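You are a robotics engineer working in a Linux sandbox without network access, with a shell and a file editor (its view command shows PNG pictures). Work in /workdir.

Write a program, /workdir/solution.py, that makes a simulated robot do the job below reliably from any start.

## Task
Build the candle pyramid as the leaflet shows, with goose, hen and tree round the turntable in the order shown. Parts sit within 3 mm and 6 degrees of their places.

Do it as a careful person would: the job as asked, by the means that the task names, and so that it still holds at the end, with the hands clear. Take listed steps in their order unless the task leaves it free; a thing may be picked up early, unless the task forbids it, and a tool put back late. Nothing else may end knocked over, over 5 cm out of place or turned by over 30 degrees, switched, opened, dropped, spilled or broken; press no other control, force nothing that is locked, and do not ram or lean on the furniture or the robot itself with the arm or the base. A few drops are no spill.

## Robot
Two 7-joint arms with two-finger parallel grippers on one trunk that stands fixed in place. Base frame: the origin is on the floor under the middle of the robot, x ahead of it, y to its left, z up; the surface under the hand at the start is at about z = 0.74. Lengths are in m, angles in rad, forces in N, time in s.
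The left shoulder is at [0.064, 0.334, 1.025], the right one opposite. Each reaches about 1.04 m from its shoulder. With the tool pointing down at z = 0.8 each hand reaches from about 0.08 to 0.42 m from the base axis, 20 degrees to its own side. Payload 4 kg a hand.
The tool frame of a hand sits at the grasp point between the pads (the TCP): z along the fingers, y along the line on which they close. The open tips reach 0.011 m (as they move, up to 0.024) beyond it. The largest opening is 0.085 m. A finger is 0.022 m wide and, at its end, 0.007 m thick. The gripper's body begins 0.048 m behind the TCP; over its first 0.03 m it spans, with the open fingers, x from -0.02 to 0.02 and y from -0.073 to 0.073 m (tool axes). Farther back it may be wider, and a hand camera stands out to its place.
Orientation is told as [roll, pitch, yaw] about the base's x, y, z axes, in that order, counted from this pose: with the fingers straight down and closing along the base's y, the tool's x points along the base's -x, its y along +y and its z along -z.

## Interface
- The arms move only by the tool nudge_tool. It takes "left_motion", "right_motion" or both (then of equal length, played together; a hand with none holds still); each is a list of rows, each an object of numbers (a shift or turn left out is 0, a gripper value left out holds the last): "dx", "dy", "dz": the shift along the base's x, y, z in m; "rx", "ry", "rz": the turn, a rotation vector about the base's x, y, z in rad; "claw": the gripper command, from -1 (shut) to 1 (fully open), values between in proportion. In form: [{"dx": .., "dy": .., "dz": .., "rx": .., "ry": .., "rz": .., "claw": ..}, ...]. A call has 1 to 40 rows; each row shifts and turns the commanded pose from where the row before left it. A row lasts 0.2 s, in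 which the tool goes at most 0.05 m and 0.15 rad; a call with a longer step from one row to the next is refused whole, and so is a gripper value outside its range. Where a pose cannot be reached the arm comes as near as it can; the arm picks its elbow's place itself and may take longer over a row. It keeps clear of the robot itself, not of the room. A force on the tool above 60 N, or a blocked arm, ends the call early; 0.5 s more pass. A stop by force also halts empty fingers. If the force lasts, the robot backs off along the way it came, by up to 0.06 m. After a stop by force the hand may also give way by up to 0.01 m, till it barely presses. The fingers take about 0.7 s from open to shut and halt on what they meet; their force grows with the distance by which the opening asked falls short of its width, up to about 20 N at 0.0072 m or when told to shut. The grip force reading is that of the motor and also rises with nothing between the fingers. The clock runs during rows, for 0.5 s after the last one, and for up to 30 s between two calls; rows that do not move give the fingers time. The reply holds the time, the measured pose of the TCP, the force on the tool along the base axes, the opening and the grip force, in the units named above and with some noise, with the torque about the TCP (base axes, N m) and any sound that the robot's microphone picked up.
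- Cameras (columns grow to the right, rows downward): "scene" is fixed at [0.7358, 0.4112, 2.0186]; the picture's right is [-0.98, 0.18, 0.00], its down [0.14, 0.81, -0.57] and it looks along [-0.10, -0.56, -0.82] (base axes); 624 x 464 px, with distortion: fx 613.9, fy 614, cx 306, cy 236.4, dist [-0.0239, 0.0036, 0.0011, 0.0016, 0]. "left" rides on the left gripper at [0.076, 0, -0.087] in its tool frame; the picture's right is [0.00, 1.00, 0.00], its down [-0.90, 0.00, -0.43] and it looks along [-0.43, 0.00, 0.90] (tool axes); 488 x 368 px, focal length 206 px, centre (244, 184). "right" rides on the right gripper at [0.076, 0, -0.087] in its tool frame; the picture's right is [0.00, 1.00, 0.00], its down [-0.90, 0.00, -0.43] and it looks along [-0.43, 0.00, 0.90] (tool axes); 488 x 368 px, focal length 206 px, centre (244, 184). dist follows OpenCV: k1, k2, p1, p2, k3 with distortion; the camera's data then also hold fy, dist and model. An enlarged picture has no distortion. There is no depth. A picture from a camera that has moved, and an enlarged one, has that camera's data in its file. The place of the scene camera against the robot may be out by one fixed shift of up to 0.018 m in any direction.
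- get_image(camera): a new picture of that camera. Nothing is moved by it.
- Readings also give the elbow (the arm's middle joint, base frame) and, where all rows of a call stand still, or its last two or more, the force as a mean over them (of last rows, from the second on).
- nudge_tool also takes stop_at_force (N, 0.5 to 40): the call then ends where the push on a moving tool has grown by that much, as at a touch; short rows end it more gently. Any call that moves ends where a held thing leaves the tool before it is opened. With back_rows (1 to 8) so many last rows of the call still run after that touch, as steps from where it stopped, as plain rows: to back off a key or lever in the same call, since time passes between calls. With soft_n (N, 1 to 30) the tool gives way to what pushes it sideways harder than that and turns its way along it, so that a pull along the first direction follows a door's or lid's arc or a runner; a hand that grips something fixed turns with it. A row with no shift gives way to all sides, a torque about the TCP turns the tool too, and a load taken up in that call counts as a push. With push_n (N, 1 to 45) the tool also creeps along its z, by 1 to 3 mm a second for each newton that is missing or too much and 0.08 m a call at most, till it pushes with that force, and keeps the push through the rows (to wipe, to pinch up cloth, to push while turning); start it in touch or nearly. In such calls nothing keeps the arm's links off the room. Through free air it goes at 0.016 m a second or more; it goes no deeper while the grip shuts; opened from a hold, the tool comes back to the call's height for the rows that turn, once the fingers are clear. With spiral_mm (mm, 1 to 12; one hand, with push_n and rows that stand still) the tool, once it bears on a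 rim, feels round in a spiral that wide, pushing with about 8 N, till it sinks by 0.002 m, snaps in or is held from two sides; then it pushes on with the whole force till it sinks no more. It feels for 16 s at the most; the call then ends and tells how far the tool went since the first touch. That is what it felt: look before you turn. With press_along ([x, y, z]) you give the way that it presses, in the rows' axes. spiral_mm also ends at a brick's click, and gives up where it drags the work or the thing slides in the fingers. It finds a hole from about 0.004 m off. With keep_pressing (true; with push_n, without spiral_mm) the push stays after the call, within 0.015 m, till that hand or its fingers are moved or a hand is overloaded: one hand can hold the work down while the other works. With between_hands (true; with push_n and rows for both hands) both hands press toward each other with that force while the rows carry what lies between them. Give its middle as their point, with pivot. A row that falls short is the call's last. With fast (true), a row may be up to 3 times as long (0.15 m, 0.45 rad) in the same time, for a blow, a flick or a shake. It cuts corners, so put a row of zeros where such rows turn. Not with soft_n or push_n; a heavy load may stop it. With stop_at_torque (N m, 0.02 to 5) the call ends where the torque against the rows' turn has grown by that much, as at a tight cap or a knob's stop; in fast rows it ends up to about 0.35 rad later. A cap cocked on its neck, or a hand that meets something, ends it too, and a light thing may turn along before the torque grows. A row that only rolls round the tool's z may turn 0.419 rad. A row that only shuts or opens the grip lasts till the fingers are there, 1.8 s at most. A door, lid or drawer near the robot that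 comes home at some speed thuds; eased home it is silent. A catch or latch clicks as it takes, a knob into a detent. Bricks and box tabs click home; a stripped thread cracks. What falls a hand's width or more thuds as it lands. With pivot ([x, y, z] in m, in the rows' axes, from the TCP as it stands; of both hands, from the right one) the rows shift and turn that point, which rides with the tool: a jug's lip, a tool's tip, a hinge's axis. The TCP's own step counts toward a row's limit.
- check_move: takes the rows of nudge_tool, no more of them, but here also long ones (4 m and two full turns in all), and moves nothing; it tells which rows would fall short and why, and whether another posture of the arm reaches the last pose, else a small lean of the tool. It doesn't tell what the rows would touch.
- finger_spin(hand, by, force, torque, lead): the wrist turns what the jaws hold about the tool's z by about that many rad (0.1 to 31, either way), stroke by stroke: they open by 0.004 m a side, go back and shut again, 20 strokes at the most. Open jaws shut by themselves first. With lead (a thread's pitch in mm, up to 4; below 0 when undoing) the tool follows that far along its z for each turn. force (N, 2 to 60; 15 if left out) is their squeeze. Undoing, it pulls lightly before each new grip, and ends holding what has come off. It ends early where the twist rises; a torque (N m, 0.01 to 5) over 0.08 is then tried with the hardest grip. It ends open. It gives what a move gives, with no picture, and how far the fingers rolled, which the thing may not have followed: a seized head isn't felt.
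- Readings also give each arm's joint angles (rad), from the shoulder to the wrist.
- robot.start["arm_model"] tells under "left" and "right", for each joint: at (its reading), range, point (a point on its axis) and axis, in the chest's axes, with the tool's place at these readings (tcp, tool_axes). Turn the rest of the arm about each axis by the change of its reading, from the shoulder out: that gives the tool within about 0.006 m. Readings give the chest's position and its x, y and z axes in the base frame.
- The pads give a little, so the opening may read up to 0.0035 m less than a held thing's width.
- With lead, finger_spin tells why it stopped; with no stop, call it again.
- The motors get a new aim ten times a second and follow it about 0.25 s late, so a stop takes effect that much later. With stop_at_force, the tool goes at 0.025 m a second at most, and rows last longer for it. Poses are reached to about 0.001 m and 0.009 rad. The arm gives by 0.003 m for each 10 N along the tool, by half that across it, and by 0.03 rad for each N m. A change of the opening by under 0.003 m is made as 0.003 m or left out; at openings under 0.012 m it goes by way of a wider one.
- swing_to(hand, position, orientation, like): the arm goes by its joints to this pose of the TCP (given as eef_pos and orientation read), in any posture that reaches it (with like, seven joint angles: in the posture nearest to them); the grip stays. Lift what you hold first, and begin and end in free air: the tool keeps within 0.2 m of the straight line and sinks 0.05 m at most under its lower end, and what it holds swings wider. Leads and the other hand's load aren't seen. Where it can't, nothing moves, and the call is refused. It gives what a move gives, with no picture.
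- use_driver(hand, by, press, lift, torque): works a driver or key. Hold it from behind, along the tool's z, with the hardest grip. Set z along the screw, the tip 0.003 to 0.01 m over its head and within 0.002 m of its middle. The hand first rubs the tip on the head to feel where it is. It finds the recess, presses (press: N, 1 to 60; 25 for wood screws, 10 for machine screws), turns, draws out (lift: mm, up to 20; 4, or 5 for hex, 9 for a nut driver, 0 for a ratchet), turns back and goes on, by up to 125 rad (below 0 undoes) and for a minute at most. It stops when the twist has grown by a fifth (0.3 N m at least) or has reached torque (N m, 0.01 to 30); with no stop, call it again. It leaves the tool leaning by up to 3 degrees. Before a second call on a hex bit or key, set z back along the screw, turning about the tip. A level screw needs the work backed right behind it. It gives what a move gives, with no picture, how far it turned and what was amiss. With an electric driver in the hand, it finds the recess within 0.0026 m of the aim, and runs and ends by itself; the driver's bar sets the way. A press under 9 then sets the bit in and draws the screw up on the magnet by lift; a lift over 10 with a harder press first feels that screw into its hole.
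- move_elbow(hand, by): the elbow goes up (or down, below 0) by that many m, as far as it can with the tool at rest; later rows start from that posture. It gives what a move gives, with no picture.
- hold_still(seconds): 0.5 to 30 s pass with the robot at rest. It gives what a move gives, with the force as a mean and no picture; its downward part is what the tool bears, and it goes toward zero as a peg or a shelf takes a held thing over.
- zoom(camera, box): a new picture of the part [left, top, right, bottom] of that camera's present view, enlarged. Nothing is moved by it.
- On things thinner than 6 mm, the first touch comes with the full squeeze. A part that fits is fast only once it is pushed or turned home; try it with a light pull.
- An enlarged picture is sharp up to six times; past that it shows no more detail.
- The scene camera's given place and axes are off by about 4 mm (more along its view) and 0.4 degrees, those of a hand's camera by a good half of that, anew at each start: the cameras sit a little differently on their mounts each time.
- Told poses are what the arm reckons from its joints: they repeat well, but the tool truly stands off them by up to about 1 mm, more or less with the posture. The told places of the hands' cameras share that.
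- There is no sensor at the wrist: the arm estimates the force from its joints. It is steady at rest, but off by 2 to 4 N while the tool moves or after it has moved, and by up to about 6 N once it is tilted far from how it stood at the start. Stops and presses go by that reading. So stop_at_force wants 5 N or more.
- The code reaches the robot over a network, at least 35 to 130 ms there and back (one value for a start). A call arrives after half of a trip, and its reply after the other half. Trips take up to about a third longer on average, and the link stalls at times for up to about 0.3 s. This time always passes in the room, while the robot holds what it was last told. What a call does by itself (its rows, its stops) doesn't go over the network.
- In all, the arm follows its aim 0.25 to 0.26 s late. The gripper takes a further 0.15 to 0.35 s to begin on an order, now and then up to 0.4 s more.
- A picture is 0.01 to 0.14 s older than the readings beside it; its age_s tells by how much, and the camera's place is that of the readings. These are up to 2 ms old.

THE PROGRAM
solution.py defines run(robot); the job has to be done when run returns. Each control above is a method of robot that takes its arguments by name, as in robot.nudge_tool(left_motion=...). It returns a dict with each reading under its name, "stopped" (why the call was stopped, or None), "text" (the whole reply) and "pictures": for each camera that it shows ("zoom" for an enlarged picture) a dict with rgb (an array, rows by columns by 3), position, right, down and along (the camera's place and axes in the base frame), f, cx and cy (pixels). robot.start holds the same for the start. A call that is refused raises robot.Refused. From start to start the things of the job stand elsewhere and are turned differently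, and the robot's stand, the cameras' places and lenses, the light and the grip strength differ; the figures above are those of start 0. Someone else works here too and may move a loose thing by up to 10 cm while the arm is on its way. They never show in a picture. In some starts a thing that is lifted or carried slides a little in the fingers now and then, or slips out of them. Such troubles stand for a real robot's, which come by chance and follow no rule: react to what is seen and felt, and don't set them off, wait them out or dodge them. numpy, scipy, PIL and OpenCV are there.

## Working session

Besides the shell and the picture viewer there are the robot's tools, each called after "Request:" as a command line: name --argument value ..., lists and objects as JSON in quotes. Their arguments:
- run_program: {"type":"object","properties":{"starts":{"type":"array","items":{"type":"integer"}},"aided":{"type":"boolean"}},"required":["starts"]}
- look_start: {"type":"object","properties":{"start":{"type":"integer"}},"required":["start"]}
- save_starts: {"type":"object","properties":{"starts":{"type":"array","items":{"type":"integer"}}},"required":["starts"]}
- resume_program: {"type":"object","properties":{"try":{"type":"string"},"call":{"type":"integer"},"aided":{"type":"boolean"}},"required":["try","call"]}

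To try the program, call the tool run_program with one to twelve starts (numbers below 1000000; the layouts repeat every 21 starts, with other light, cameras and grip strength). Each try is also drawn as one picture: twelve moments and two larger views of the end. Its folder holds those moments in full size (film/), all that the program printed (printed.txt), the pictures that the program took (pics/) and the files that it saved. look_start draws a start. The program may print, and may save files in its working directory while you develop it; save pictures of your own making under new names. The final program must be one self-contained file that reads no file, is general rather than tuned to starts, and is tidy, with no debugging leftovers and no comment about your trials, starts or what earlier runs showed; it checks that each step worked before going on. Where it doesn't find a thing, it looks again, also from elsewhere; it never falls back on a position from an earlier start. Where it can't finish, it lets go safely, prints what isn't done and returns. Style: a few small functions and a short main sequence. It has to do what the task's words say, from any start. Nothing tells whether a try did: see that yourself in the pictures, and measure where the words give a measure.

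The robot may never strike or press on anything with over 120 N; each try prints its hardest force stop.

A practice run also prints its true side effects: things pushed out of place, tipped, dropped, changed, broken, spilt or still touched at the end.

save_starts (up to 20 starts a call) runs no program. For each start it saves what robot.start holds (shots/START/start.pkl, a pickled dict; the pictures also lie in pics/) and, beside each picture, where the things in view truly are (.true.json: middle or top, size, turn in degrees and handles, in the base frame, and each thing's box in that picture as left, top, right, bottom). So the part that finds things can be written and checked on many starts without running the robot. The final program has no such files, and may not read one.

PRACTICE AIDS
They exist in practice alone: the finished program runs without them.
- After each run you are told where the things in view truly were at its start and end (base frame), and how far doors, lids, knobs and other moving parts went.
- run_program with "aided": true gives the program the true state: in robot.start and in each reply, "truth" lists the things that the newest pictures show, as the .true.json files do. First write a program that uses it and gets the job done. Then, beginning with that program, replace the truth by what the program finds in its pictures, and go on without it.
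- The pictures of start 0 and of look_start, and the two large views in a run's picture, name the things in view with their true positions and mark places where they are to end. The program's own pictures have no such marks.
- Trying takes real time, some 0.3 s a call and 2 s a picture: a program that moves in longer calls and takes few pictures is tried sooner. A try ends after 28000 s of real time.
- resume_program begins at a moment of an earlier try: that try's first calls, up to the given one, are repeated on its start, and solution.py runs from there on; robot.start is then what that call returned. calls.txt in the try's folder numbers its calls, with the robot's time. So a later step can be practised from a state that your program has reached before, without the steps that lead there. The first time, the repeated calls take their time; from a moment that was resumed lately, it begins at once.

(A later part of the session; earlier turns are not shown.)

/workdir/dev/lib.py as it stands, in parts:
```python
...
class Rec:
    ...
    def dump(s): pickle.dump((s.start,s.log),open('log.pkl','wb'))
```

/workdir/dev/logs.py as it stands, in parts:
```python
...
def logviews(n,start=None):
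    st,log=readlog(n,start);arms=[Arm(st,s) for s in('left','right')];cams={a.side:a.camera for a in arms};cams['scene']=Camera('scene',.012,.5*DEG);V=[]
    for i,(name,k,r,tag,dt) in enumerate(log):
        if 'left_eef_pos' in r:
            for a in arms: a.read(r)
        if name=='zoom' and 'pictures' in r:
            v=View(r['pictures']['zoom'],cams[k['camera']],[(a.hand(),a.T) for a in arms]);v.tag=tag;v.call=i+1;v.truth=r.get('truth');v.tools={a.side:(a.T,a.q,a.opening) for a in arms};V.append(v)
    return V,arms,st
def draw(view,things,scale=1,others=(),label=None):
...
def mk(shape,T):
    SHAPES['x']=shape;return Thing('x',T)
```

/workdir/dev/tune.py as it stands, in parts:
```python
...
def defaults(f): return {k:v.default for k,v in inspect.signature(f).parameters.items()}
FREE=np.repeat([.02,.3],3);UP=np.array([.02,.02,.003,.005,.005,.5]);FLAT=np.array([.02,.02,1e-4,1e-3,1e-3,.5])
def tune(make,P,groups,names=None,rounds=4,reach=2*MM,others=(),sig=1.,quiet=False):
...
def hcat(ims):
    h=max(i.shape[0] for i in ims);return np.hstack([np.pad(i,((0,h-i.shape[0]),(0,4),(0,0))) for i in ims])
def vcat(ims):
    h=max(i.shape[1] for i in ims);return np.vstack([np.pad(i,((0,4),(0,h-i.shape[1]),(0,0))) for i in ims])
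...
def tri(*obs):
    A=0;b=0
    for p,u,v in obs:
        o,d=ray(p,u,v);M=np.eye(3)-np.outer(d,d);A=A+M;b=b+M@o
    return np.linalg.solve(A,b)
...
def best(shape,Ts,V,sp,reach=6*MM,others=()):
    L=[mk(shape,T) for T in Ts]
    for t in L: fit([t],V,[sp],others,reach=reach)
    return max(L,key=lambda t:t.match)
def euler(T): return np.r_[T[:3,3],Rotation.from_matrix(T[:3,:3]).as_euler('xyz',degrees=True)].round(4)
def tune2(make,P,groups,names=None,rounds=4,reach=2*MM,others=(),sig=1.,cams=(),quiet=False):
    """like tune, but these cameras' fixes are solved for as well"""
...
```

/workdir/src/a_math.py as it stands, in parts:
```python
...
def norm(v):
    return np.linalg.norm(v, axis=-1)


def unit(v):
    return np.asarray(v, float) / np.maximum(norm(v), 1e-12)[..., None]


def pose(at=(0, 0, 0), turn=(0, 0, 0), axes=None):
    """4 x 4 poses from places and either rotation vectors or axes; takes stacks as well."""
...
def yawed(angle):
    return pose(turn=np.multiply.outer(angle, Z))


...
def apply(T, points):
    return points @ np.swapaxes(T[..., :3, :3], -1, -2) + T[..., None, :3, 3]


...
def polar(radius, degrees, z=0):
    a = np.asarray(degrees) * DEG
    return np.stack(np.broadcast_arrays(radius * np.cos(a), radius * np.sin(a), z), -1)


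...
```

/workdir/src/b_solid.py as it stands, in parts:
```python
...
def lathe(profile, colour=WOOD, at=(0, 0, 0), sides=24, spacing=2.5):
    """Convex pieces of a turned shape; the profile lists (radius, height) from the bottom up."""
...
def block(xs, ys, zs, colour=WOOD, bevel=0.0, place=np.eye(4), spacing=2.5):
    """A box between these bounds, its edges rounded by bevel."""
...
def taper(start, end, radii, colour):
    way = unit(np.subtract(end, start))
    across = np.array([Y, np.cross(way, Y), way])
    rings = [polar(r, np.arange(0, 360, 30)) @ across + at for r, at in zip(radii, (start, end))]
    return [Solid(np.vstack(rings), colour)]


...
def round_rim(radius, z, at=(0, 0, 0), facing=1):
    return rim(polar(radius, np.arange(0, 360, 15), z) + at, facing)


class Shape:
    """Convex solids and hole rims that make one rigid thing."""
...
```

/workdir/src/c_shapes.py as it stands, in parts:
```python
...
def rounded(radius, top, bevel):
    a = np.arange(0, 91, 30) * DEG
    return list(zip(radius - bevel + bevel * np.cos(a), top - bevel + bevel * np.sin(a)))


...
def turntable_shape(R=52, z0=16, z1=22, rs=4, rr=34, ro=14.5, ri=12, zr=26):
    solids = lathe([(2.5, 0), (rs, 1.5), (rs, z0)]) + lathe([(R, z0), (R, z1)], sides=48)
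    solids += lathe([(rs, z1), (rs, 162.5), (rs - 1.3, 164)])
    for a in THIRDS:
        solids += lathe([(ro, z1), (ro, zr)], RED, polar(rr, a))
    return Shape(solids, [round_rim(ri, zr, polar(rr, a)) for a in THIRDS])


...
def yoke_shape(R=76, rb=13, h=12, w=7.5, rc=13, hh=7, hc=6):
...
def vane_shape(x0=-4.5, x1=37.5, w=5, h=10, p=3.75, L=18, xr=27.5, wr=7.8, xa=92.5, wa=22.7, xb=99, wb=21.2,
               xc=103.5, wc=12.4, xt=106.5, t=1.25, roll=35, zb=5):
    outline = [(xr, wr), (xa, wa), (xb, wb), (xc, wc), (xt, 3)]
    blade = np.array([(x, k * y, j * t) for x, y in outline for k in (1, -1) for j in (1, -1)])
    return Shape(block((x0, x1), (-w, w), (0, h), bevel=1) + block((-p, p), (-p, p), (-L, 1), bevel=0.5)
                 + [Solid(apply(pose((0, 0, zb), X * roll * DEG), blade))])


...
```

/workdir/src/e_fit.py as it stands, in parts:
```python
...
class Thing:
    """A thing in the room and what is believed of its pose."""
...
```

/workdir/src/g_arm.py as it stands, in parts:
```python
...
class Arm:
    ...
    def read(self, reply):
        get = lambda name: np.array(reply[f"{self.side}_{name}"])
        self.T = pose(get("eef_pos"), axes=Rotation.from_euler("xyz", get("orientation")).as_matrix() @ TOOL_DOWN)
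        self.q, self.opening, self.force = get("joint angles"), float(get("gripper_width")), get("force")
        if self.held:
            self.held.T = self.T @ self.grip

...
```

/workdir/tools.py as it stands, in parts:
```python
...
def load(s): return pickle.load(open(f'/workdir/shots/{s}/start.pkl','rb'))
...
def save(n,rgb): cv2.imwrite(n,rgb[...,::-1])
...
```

View /workdir/tmp/a.png

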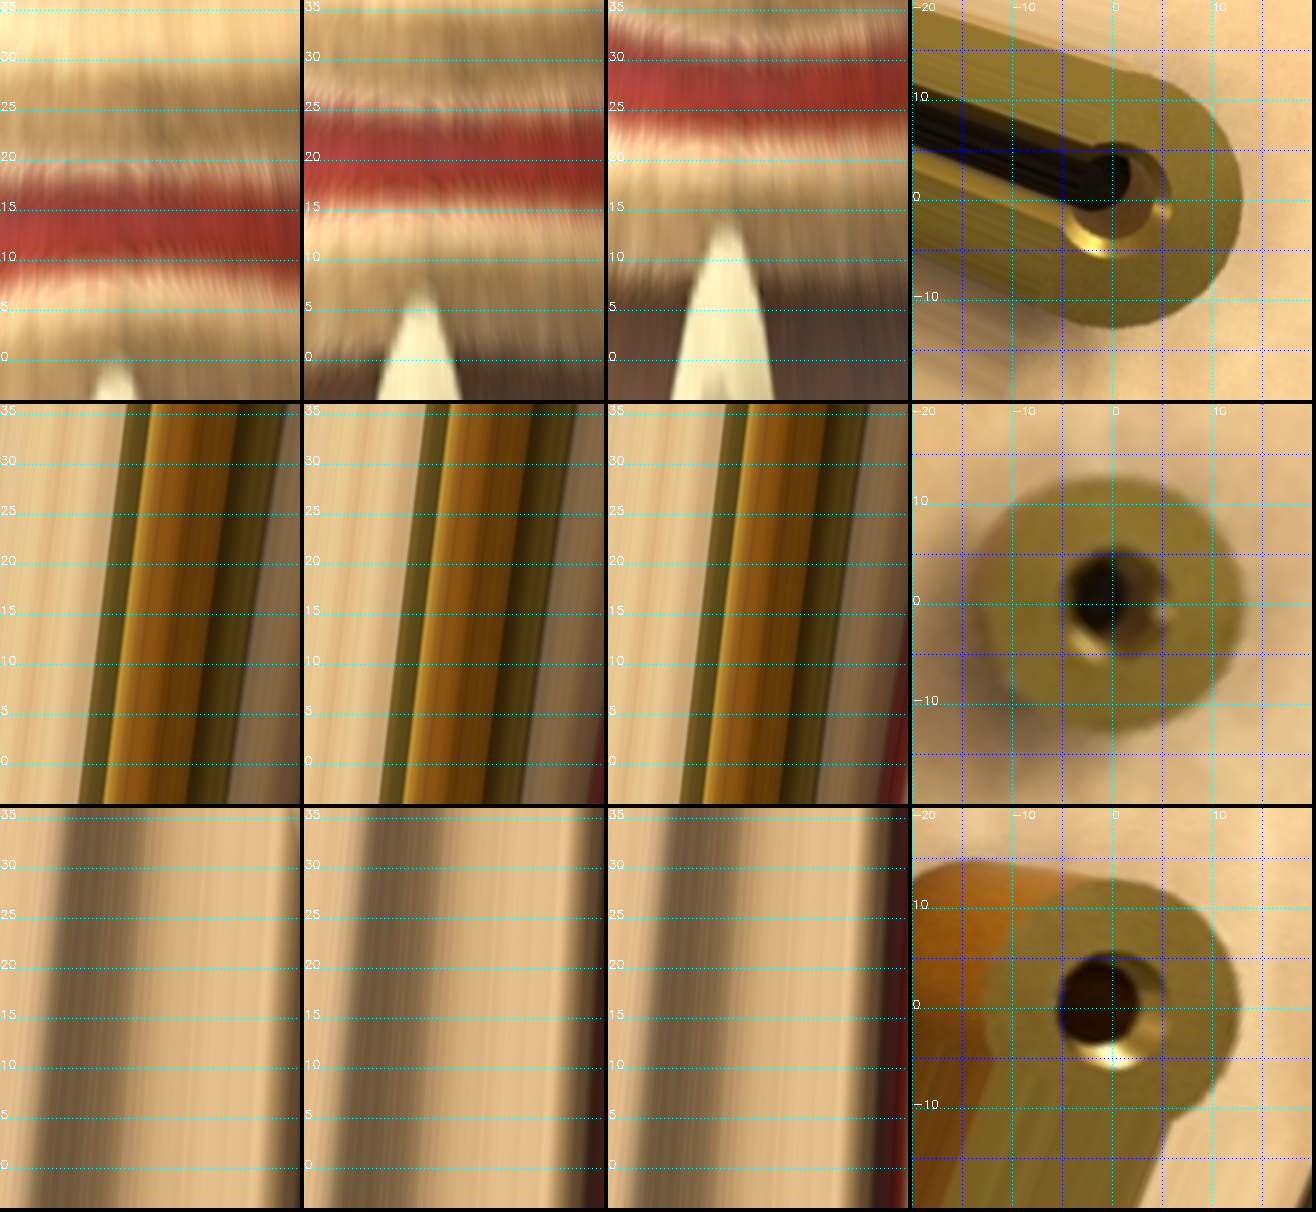

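```bash
cd /workdir; cat > dev/t7.py <<'EOF'
exec(open('/workdir/dev/tune.py').read())
V,arms,st=logviews(8)
for a,f in zip(arms,pickle.load(open('tmp/fix8b.pkl','rb'))): a.camera.fix=f
# turntable
top=tri((V[18],319,233),(V[19],437,214),(V[20],316,20));foot=tri((V[18],251,188),(V[19],215,188),(V[20],256,226))
z=unit(top-foot);print(top,foot,norm(top-foot))
x=unit(np.cross(Y,z));T0=pose(top-.163*z,axes=np.array([x,np.cross(z,x),z]).T)
P=defaults(turntable_shape);P.update(z0=20,z1=26,zr=30)
t=best(turntable_shape(**P),[T0@yawed(a*DEG) for a in range(0,120,15)],V[18:21],FREE);print(t.match)
Ts=[t.T];P=tune2(turntable_shape,P,[(Ts,V[18:21],FREE)],None,5,reach=3*MM,sig=2);t=mk(turntable_shape(**P),Ts[0]);print(euler(t.T),apply(t.T,np.array([[0,0,0],[0,0,.082]])))
ims=[draw(V[i],[t],1.3) for i in (18,19,20)]
# yoke
c=tri((V[15],229,246),(V[16],250,246),(V[17],232,241));e=[tri((V[15],174,175),(V[16],163,201),(V[17],177,198)),tri((V[15],323,218),(V[16],328,211),(V[17],318,176)),tri((V[15],217,334),(V[16],269,309),(V[17],220,345))]
print(c,[norm(p-c) for p in e]);z=unit(np.cross(e[1]-e[0],e[2]-e[0]));z*=np.sign(z[2]);y=unit(e[0]-c);y=unit(y-z*(y@z))
Ts=[pose(c-.012*z,axes=np.array([np.cross(y,z),y,z]).T)];P=defaults(yoke_shape);P['R']=74
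P=tune2(yoke_shape,P,[(Ts,V[15:18],FREE)],None,5,reach=2.5*MM,sig=2);y=mk(yoke_shape(**P),Ts[0]);print(euler(y.T))
ims2=[draw(V[i],[y],1.3) for i in (15,16,17)]
cols=[Thing('column',pose((.67,yy,.755))) for yy in (.29,.345,.4)]+[Thing('candle',pose((.61,yy,.754))) for yy in (.29,.345,.4)]
fit(cols,V[12:15],[np.array([.01,.01,.002,.05,.05,.001])]*6,reach=4*MM)
for c in cols: print(euler(c.T),c.match)
ims3=[draw(V[i],cols,1.3) for i in (12,13,14)]
pickle.dump(dict(t=t.T,y=y.T,c=[c.T for c in cols]),open('tmp/p8.pkl','wb'))
save('tmp/a.png',vcat([hcat(ims),hcat(ims2),hcat(ims3)]))
EOF
time python dev/t7.py
```

```text
[0.4973 0.5506 0.8969] [0.5425 0.5338 0.7661] 0.13938102409369224
0.7686790197250448
[0.82] R=52.24, z0=19.25, z1=24.57, rs=4.24, rr=33.95, ro=14.76, ri=11.53, zr=29.09
   sd [0.0901 0.3814 0.3447 0.049  0.0785 0.062  0.0715 0.3348]
[  0.5522   0.5329   0.7406 -18.0669  -9.0234  46.9041] [[0.5522 0.5329 0.7406]
 [0.5252 0.5413 0.8176]]
[0.8023 0.4674 0.7565] [np.float64(0.07495296659335768), np.float64(0.0739263203405716), np.float64(0.0729652322977085)]
[0.89] R=73.65, rb=15.06, h=11.73, w=9.05, rc=16.37, hh=7.14, hc=6.79
   sd [0.2207 0.0747 0.1642 0.0813 0.1079 0.1131 0.1679]
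[   0.7999    0.4666    0.7473   -3.7808   -6.5442 -124.7528]
[ 0.6698  0.2896  0.7544 -0.0275 -0.0468  0.0002] 0.7175843694493783
[ 0.6699  0.3447  0.7545 -0.0192 -0.0286  0.    ] 0.7522441651705566
[0.6698 0.4001 0.7547 0.1087 0.0103 0.    ] 0.7348214285714286
[0.609  0.2907 0.753  0.7467 0.465  0.0026] 0.8195876288659794
[0.6091 0.3458 0.7534 0.6142 0.3639 0.002 ] 0.795
[0.6096 0.4003 0.7535 0.1608 0.1069 0.0003] 0.762962962962963
real	0m8.482s
user	0m12.515s
sys	0m0.228s
```

View /workdir/tmp/a.png

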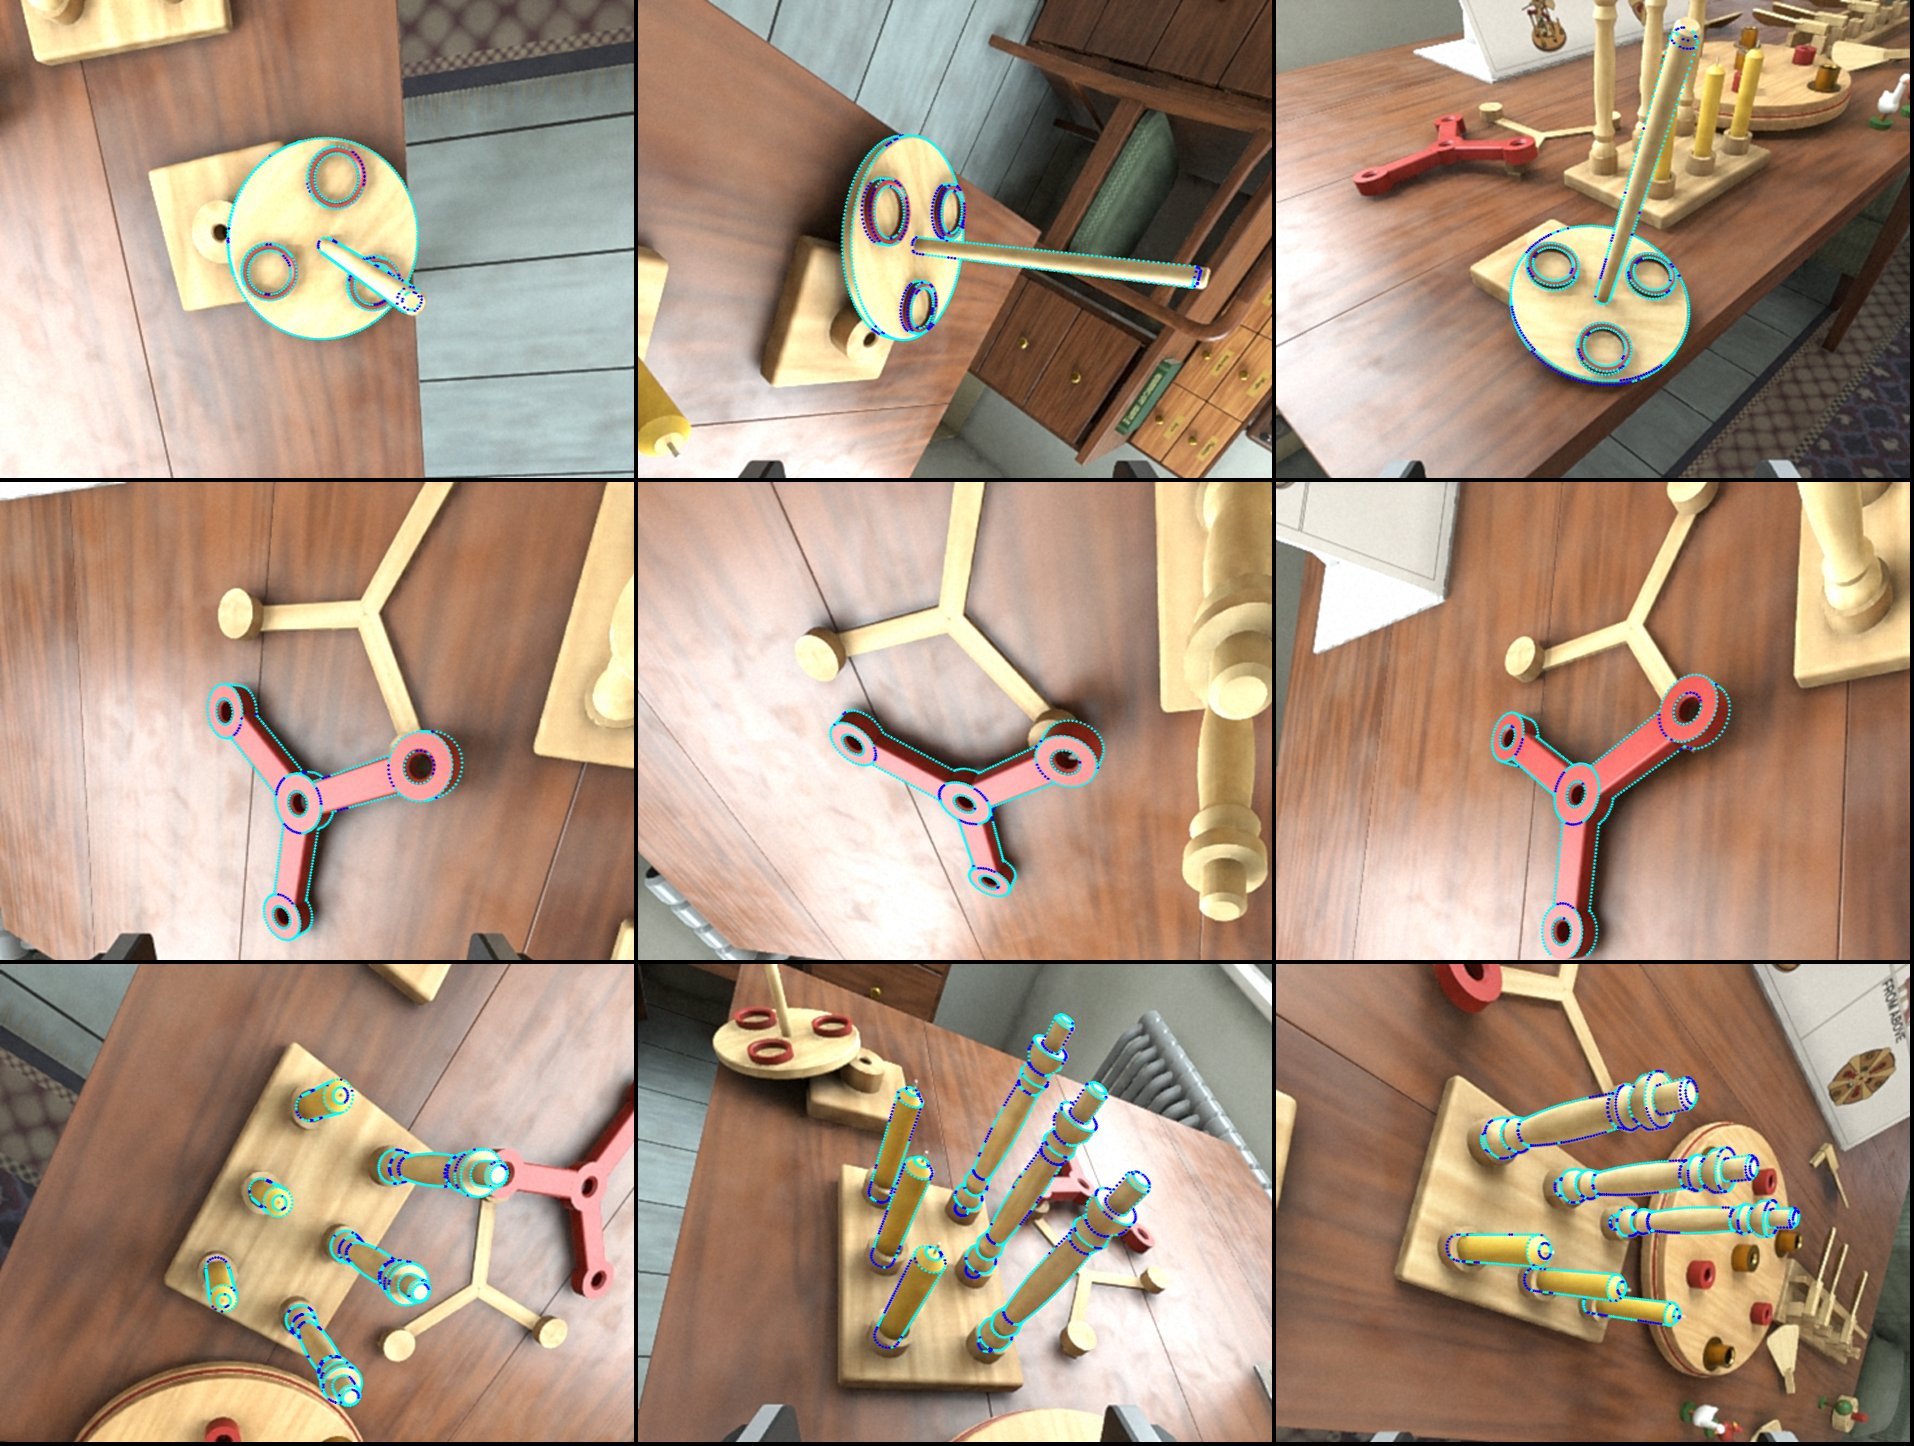

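```bash
cd /workdir; cat > dev/t8.py <<'EOF'
exec(open('/workdir/dev/tune.py').read())
V,arms,st=logviews(8)
for a,f in zip(arms,pickle.load(open('tmp/fix8b.pkl','rb'))): a.camera.fix=f
def bird(rf=11,hf=7,rl=2.5,bx=0,bz=22,ba=14,bb=8.5,bc=9,n0x=8,n0z=25,n0r=4,hx=11,hz=45.5,hr=4.5,n1r=3,t0x=-9,t0z=24,t0r=5,t1x=-17,t1z=29,t1r=1,kx=21,kz=45):
    return Shape(lathe([(rf,0),(rf,hf)],GREEN)+lathe([(rl,hf),(rl,bz)])+egg((bx,0,bz),(ba,bb,bc),WHITE)+taper((n0x,0,n0z),(hx,0,hz),(n0r,n1r),WHITE)+egg((hx,0,hz),(hr,hr,hr),WHITE)
      +taper((t0x,0,t0z),(t1x,0,t1z),(t0r,t1r),WHITE)+taper((hx+3,0,hz),(kx,0,kz),(2,.5),OTHER))
P=defaults(bird);Tg=[pose((.548,.101,.74),Z*132*DEG)]
F=np.array([.02,.02,.0005,1e-3,1e-3,.5])
P=tune2(bird,P,[(Tg,V[21:23],F)],None,8,reach=4*MM,sig=1.5,quiet=True);g=mk(bird(**P),Tg[0]);print(euler(g.T))
P=defaults(bird);P.update(bz=21,n0z=24,hz=33,hr=4.2,t0z=23,t1z=30,kx=19,kz=33);Th=[pose((.533,.043,.74),Z*38*DEG)]
P=tune2(bird,P,[(Th,V[21:24],F)],None,8,reach=4*MM,sig=1.5,quiet=True);h=mk(bird(**P),Th[0]);print(euler(h.T))
def hub(R=31,z0=6,h=28,rh=21,a=4.2,rk=7.9,rn=7,zn=33,zk=47.3,rt=2,zt=54):
    square = np.array([[rh - a, -a, h], [rh + a, -a, h], [rh + a, a, h], [rh - a, a, h]])
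    solids = lathe([(R, z0)] + rounded(R, h, 1), sides=48) + lathe([(rk, h),(rn,zn), (rk, zn+5),(rk, zk), (rt, zt)], RED)
    return Shape(solids, [rim(apply(yawed(k * DEG), square)) for k in SIXTHS])
P=defaults(hub);Tu=[pose((.601,-.408,.74),Z*79*DEG)]
P=tune2(hub,P,[(Tu,V[27:31],FLAT)],[n for n in P if n not in('R','zt','rh')],4,cams=[arms[1].camera],quiet=True);u=mk(hub(**P),Tu[0]);print(euler(u.T))
def tree(rf=11,hf=7,rl=3,r=12.5,rz=12.5,z=37): return Shape(lathe([(rf,0),(rf,hf)],GREEN)+lathe([(rl,hf),(rl,z)])+egg((0,0,z),(r,r,rz),GREEN))
P=defaults(tree);Tt=[pose((.607,-.311,.74))]
P=tune2(tree,P,[(Tt,[V[37],V[24],V[26],V[29]],F)],None,5,reach=4*MM,quiet=True);tr=mk(tree(**P),Tt[0]);print(euler(tr.T))
P=defaults(vane_shape);sh=vane_shape()
T1=best(sh,[pose((.888,-.09,.751),Z*(-101+d)*DEG)@pose(turn=X*r*DEG)@pose(-sh.middle) for d in (0,) for r in(-65,-75,65,-87)],V[31:34],FREE).T
T2=best(sh,[pose((.701,-.114,z),Y*p*DEG) for z in (.77,.774) for p in(0,.05)],V[34:37],FREE).T
G=[([T1],V[31:34],FREE),([T2],V[34:37],FREE)]
P=tune2(vane_shape,P,G,[n for n in P if n!='h'],6,reach=2*MM);vs=[mk(vane_shape(**P),g_[0][0]) for g_ in G];print([euler(v.T) for v in vs])
pickle.dump([a.camera.fix for a in arms],open('tmp/fix8c.pkl','wb'))
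save('tmp/a.png',vcat([hcat([draw(V[i],[g,h,tr]) for i in (21,22,23,37)]),hcat([draw(V[i],vs+[u]) for i in (31,32,33,29)]),hcat([draw(V[i],vs+[u]) for i in (34,35,36,30)])]))
EOF
time python dev/t8.py
```

```text
[0.89] rf=11.04, hf=5.22, rl=2.41, bx=-1.04, bz=20.43, ba=14.13, bb=9.94, bc=8.15, n0x=6.89, n0z=25.08, n0r=4.38, hx=9.38, hz=45.34, hr=4.28, n1r=2.55, t0x=-10.40, t0z=22.46, t0r=6.19, t1x=-16.53, t1z=27.66, t1r=0.27, kx=19.63, kz=44.71
[  0.5462   0.1027   0.7407   0.0082   0.0132 131.2998]
[0.87] rf=11.03, hf=5.29, rl=2.41, bx=-1.03, bz=20.26, ba=14.17, bb=8.40, bc=8.72, n0x=6.89, n0z=24.36, n0r=4.12, hx=9.50, hz=33.22, hr=4.07, n1r=2.58, t0x=-9.71, t0z=22.58, t0r=6.35, t1x=-16.26, t1z=29.60, t1r=-0.12, kx=17.06, kz=32.31
[ 0.534   0.045   0.7405  0.0011  0.0029 37.6763]
[0.94] z0=5.94, h=28.14, a=4.20, rk=7.86, rn=6.99, zn=32.13, zk=47.13, rt=1.99
   fix [-0.4011 -3.3874  3.529  -0.6166 -0.4558 -2.9403]
[ 0.6005 -0.4068  0.74    0.0086 -0.0998 78.6832]
[0.86] rf=11.07, hf=5.12, rl=2.73, r=13.38, rz=13.66, z=36.40
[ 0.6065 -0.3096  0.7406  0.0246  0.0029  3.8558]
[0.87, 0.81] x0=-4.49, x1=37.62, w=5.19, p=3.91, L=19.54, xr=27.78, wr=7.95, xa=92.84, wa=22.81, xb=98.32, wb=20.82, xc=102.72, wc=12.15, xt=105.81, t=1.28, roll=33.13, zb=4.53
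   sd [0.1356 0.1708 0.0697 0.0597 0.1701 0.1824 0.0815 0.3817 0.107  0.2665 0.2729 0.3145 0.5899 0.2138 0.0295 0.5029 0.0855]
[array([   0.8982,   -0.0399,    0.7521,  -66.0022,    0.0713, -100.8709]), array([ 0.7007, -0.1126,  0.7736, -4.5715, -0.2106, -0.4765])]
real	0m14.456s
user	0m17.471s
sys	0m0.200s
```

View /workdir/tmp/a.png

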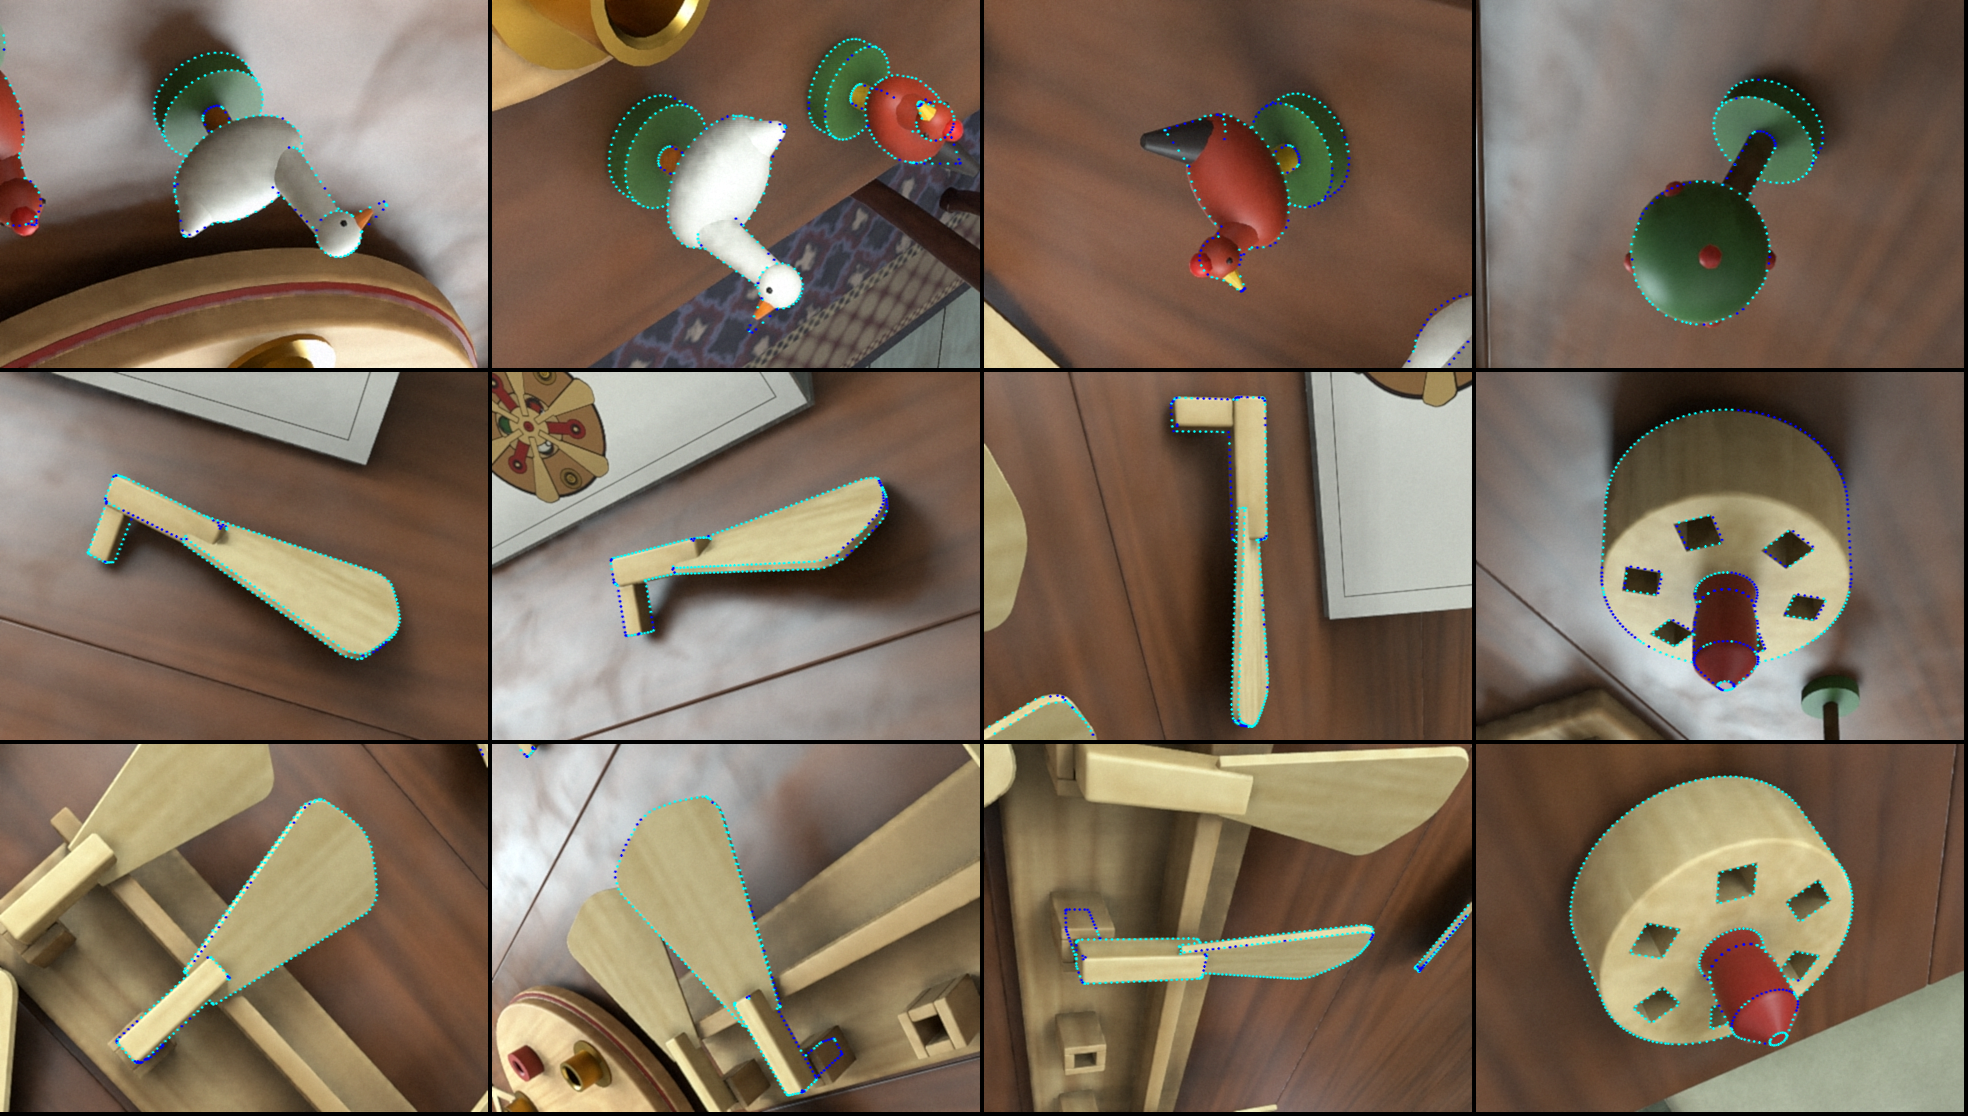

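```bash
cd /workdir; cat > dev/t9.py <<'EOF'
exec(open('/workdir/dev/tune.py').read())
V,arms,st=logviews(8)
for a,f in zip(arms,pickle.load(open('tmp/fix8c.pkl','rb'))): a.camera.fix=f
p=pickle.load(open('tmp/p8.pkl','rb'));cols=[Thing('column' if i<3 else 'candle',T) for i,T in enumerate(p['c'])]
F=np.array([.02,.02,.0001,1e-3,1e-3,.5])
def stand(a=55,b=82,h=14,r1=12,z1=26,r2=11,z2=26):
    s=block((-a,a),(-b,b),(0,h),bevel=2,spacing=4)
    for y in(-55,0,55): s+=lathe([(r1,h),(r1,z1)],at=(30,y,0))+lathe([(r2,h),(r2,z2)],at=(-30,y,0))
    return Shape(s)
Ts=[pose((.6396,.345,.74))];P=tune2(stand,defaults(stand),[(Ts,V[12:15]+[V[20]],F)],None,5,reach=4*MM,sig=2,others=cols,quiet=True);s=mk(stand(**P),Ts[0]);print(euler(s.T))
def rack(x0=-20,x1=60,b=160,h=12,q=8.5,z=30,r0=32,r1=40,rz=33,rb=155):
    s=block((x0,x1),(-b,b),(0,h),bevel=2,spacing=4)+block((r0,r1),(-rb,rb),(h,rz),bevel=1,spacing=4)
    for y in np.arange(-2.5,3)*55: s+=block((-q,q),(y-q,y+q),(h,z),bevel=.5)
    return Shape(s,[rim([(i*4.2,y+j*4.2,z) for i,j in((1,1),(1,-1),(-1,-1),(-1,1))]) for y in np.arange(-2.5,3)*55])
vs=[Thing('vane',pose((.7007,y,.7736),X*-.07)) for y in(-.0576,-.1126,-.2226)]
Ts=[pose((.7007,-.195,.74))];P=tune2(rack,defaults(rack),[(Ts,V[24:27]+V[34:37]+[V[8],V[9]],F)],None,7,reach=6*MM,sig=3,others=vs,quiet=True);r=mk(rack(**P),Ts[0]);print(euler(r.T))
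def blk(a=40,h=14,r=16,z=28): return Shape(block((-a,a),(-a,a),(0,h),bevel=2,spacing=4)+lathe([(r,h),(r,z)]),[round_rim(5,z)])
tt=Thing('turntable',p['t']@pose((0,0,.003)))
Ts=[pose((.6,.52,.74))];P=tune2(blk,defaults(blk),[(Ts,V[18:21]+[V[13]],F)],None,6,reach=7*MM,sig=3,others=[tt],quiet=True);b=mk(blk(**P),Ts[0]);print(euler(b.T))
def ys(R=74,r=11,z=14,w=5,h=4):
    s=[]
    for a in THIRDS: s+=lathe([(r,0),(r,z)],at=polar(R,a))+block((0,R),(-w,w),(0,h),place=yawed(a*DEG))
    return Shape(s)
yk=Thing('yoke',p['y'])
y=best(ys(),[pose((.781,.37,.74),Z*a*DEG) for a in range(0,120,10)],V[15:18],F,others=[yk])
Ts=[y.T];P=tune2(ys,defaults(ys),[(Ts,V[15:18]+[V[12],V[20]],F)],None,6,reach=4*MM,sig=3,others=[yk]+cols,quiet=True);y=mk(ys(**P),Ts[0]);print(euler(y.T))
P=defaults(vane_shape);P.update(x1=37.5,h=9,L=20,zb=4.5,roll=33,wa=23,xb=98.5,xc=103,xt=106)
G=[([pose((.8982,-.0399,.7521),axes=Rotation.from_euler('xyz',[-66,0,-100.87],degrees=True).as_matrix())],V[31:34],FREE),([vs[1].T],V[34:37],FREE)]
P=tune2(vane_shape,P,G,[n for n in P if n!='zb'],6,reach=1.5*MM,others=[r]);print([euler(g[0][0]) for g in G])
al=[s,r,b,y]
# leaflet corners
C=[tri((V[38],162,84),(V[39],181,90)),tri((V[38],381,126),(V[39],385,203)),tri((V[38],300,340),(V[39],232,294)),tri((V[38],158,327),(V[39],136,262)),tri((V[38],300,106),(V[39],336,97))]
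print(np.array(C))
save('tmp/a.png',vcat([hcat([draw(V[i],al,others=cols+[tt,yk]) for i in (12,13,20,19)]),hcat([draw(V[i],al,others=vs) for i in (24,26,35,36)])]))
EOF
time python dev/t9.py
```

```text
[0.85] a=54.81, b=79.73, h=13.47, r1=11.86, z1=26.93, r2=11.89, z2=26.85
[ 0.6391  0.3448  0.7401  0.0795  0.0519 -0.1371]
[0.77] x0=-19.92, x1=59.91, b=159.49, h=11.42, q=8.37, z=31.70, r0=33.35, r1=37.98, rz=31.83, rb=160.30
[ 0.7002 -0.1952  0.7401  0.0693  0.0451  0.1247]
[0.74] a=39.65, h=16.06, r=16.20, z=31.56
[ 0.5991  0.5226  0.7402 -0.0049 -0.0128  3.7171]
[0.77] R=73.79, r=12.23, z=14.00, w=5.94, h=3.76
[ 0.7837  0.3712  0.74   -0.0411  0.0252 32.1984]
[0.88, 0.88] x0=-4.32, x1=37.73, w=5.15, h=10.11, p=3.89, L=19.53, xr=27.93, wr=7.92, xa=93.00, wa=22.82, xb=98.45, wb=20.86, xc=102.81, wc=12.36, xt=105.98, t=1.28, roll=32.07
   sd [0.1402 0.1761 0.0718 0.0868 0.0627 0.1707 0.1911 0.0828 0.385  0.1075 0.274  0.2623 0.318  0.5868 0.2187 0.0298 0.5068]
[array([   0.8982,   -0.0398,    0.7521,  -64.6469,    0.115 , -100.7873]), array([ 0.7005, -0.1125,  0.7736, -3.2061, -0.2929, -0.4383])]
[[ 1.0935 -0.1221  1.0026]
 [ 0.9415 -0.1198  0.7501]
 [ 0.9423  0.2617  0.7997]
 [ 1.0744  0.2858  1.0099]
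 [ 1.1365 -0.1215  0.7396]]
real	0m27.722s
user	0m47.798s
sys	0m0.244s
```

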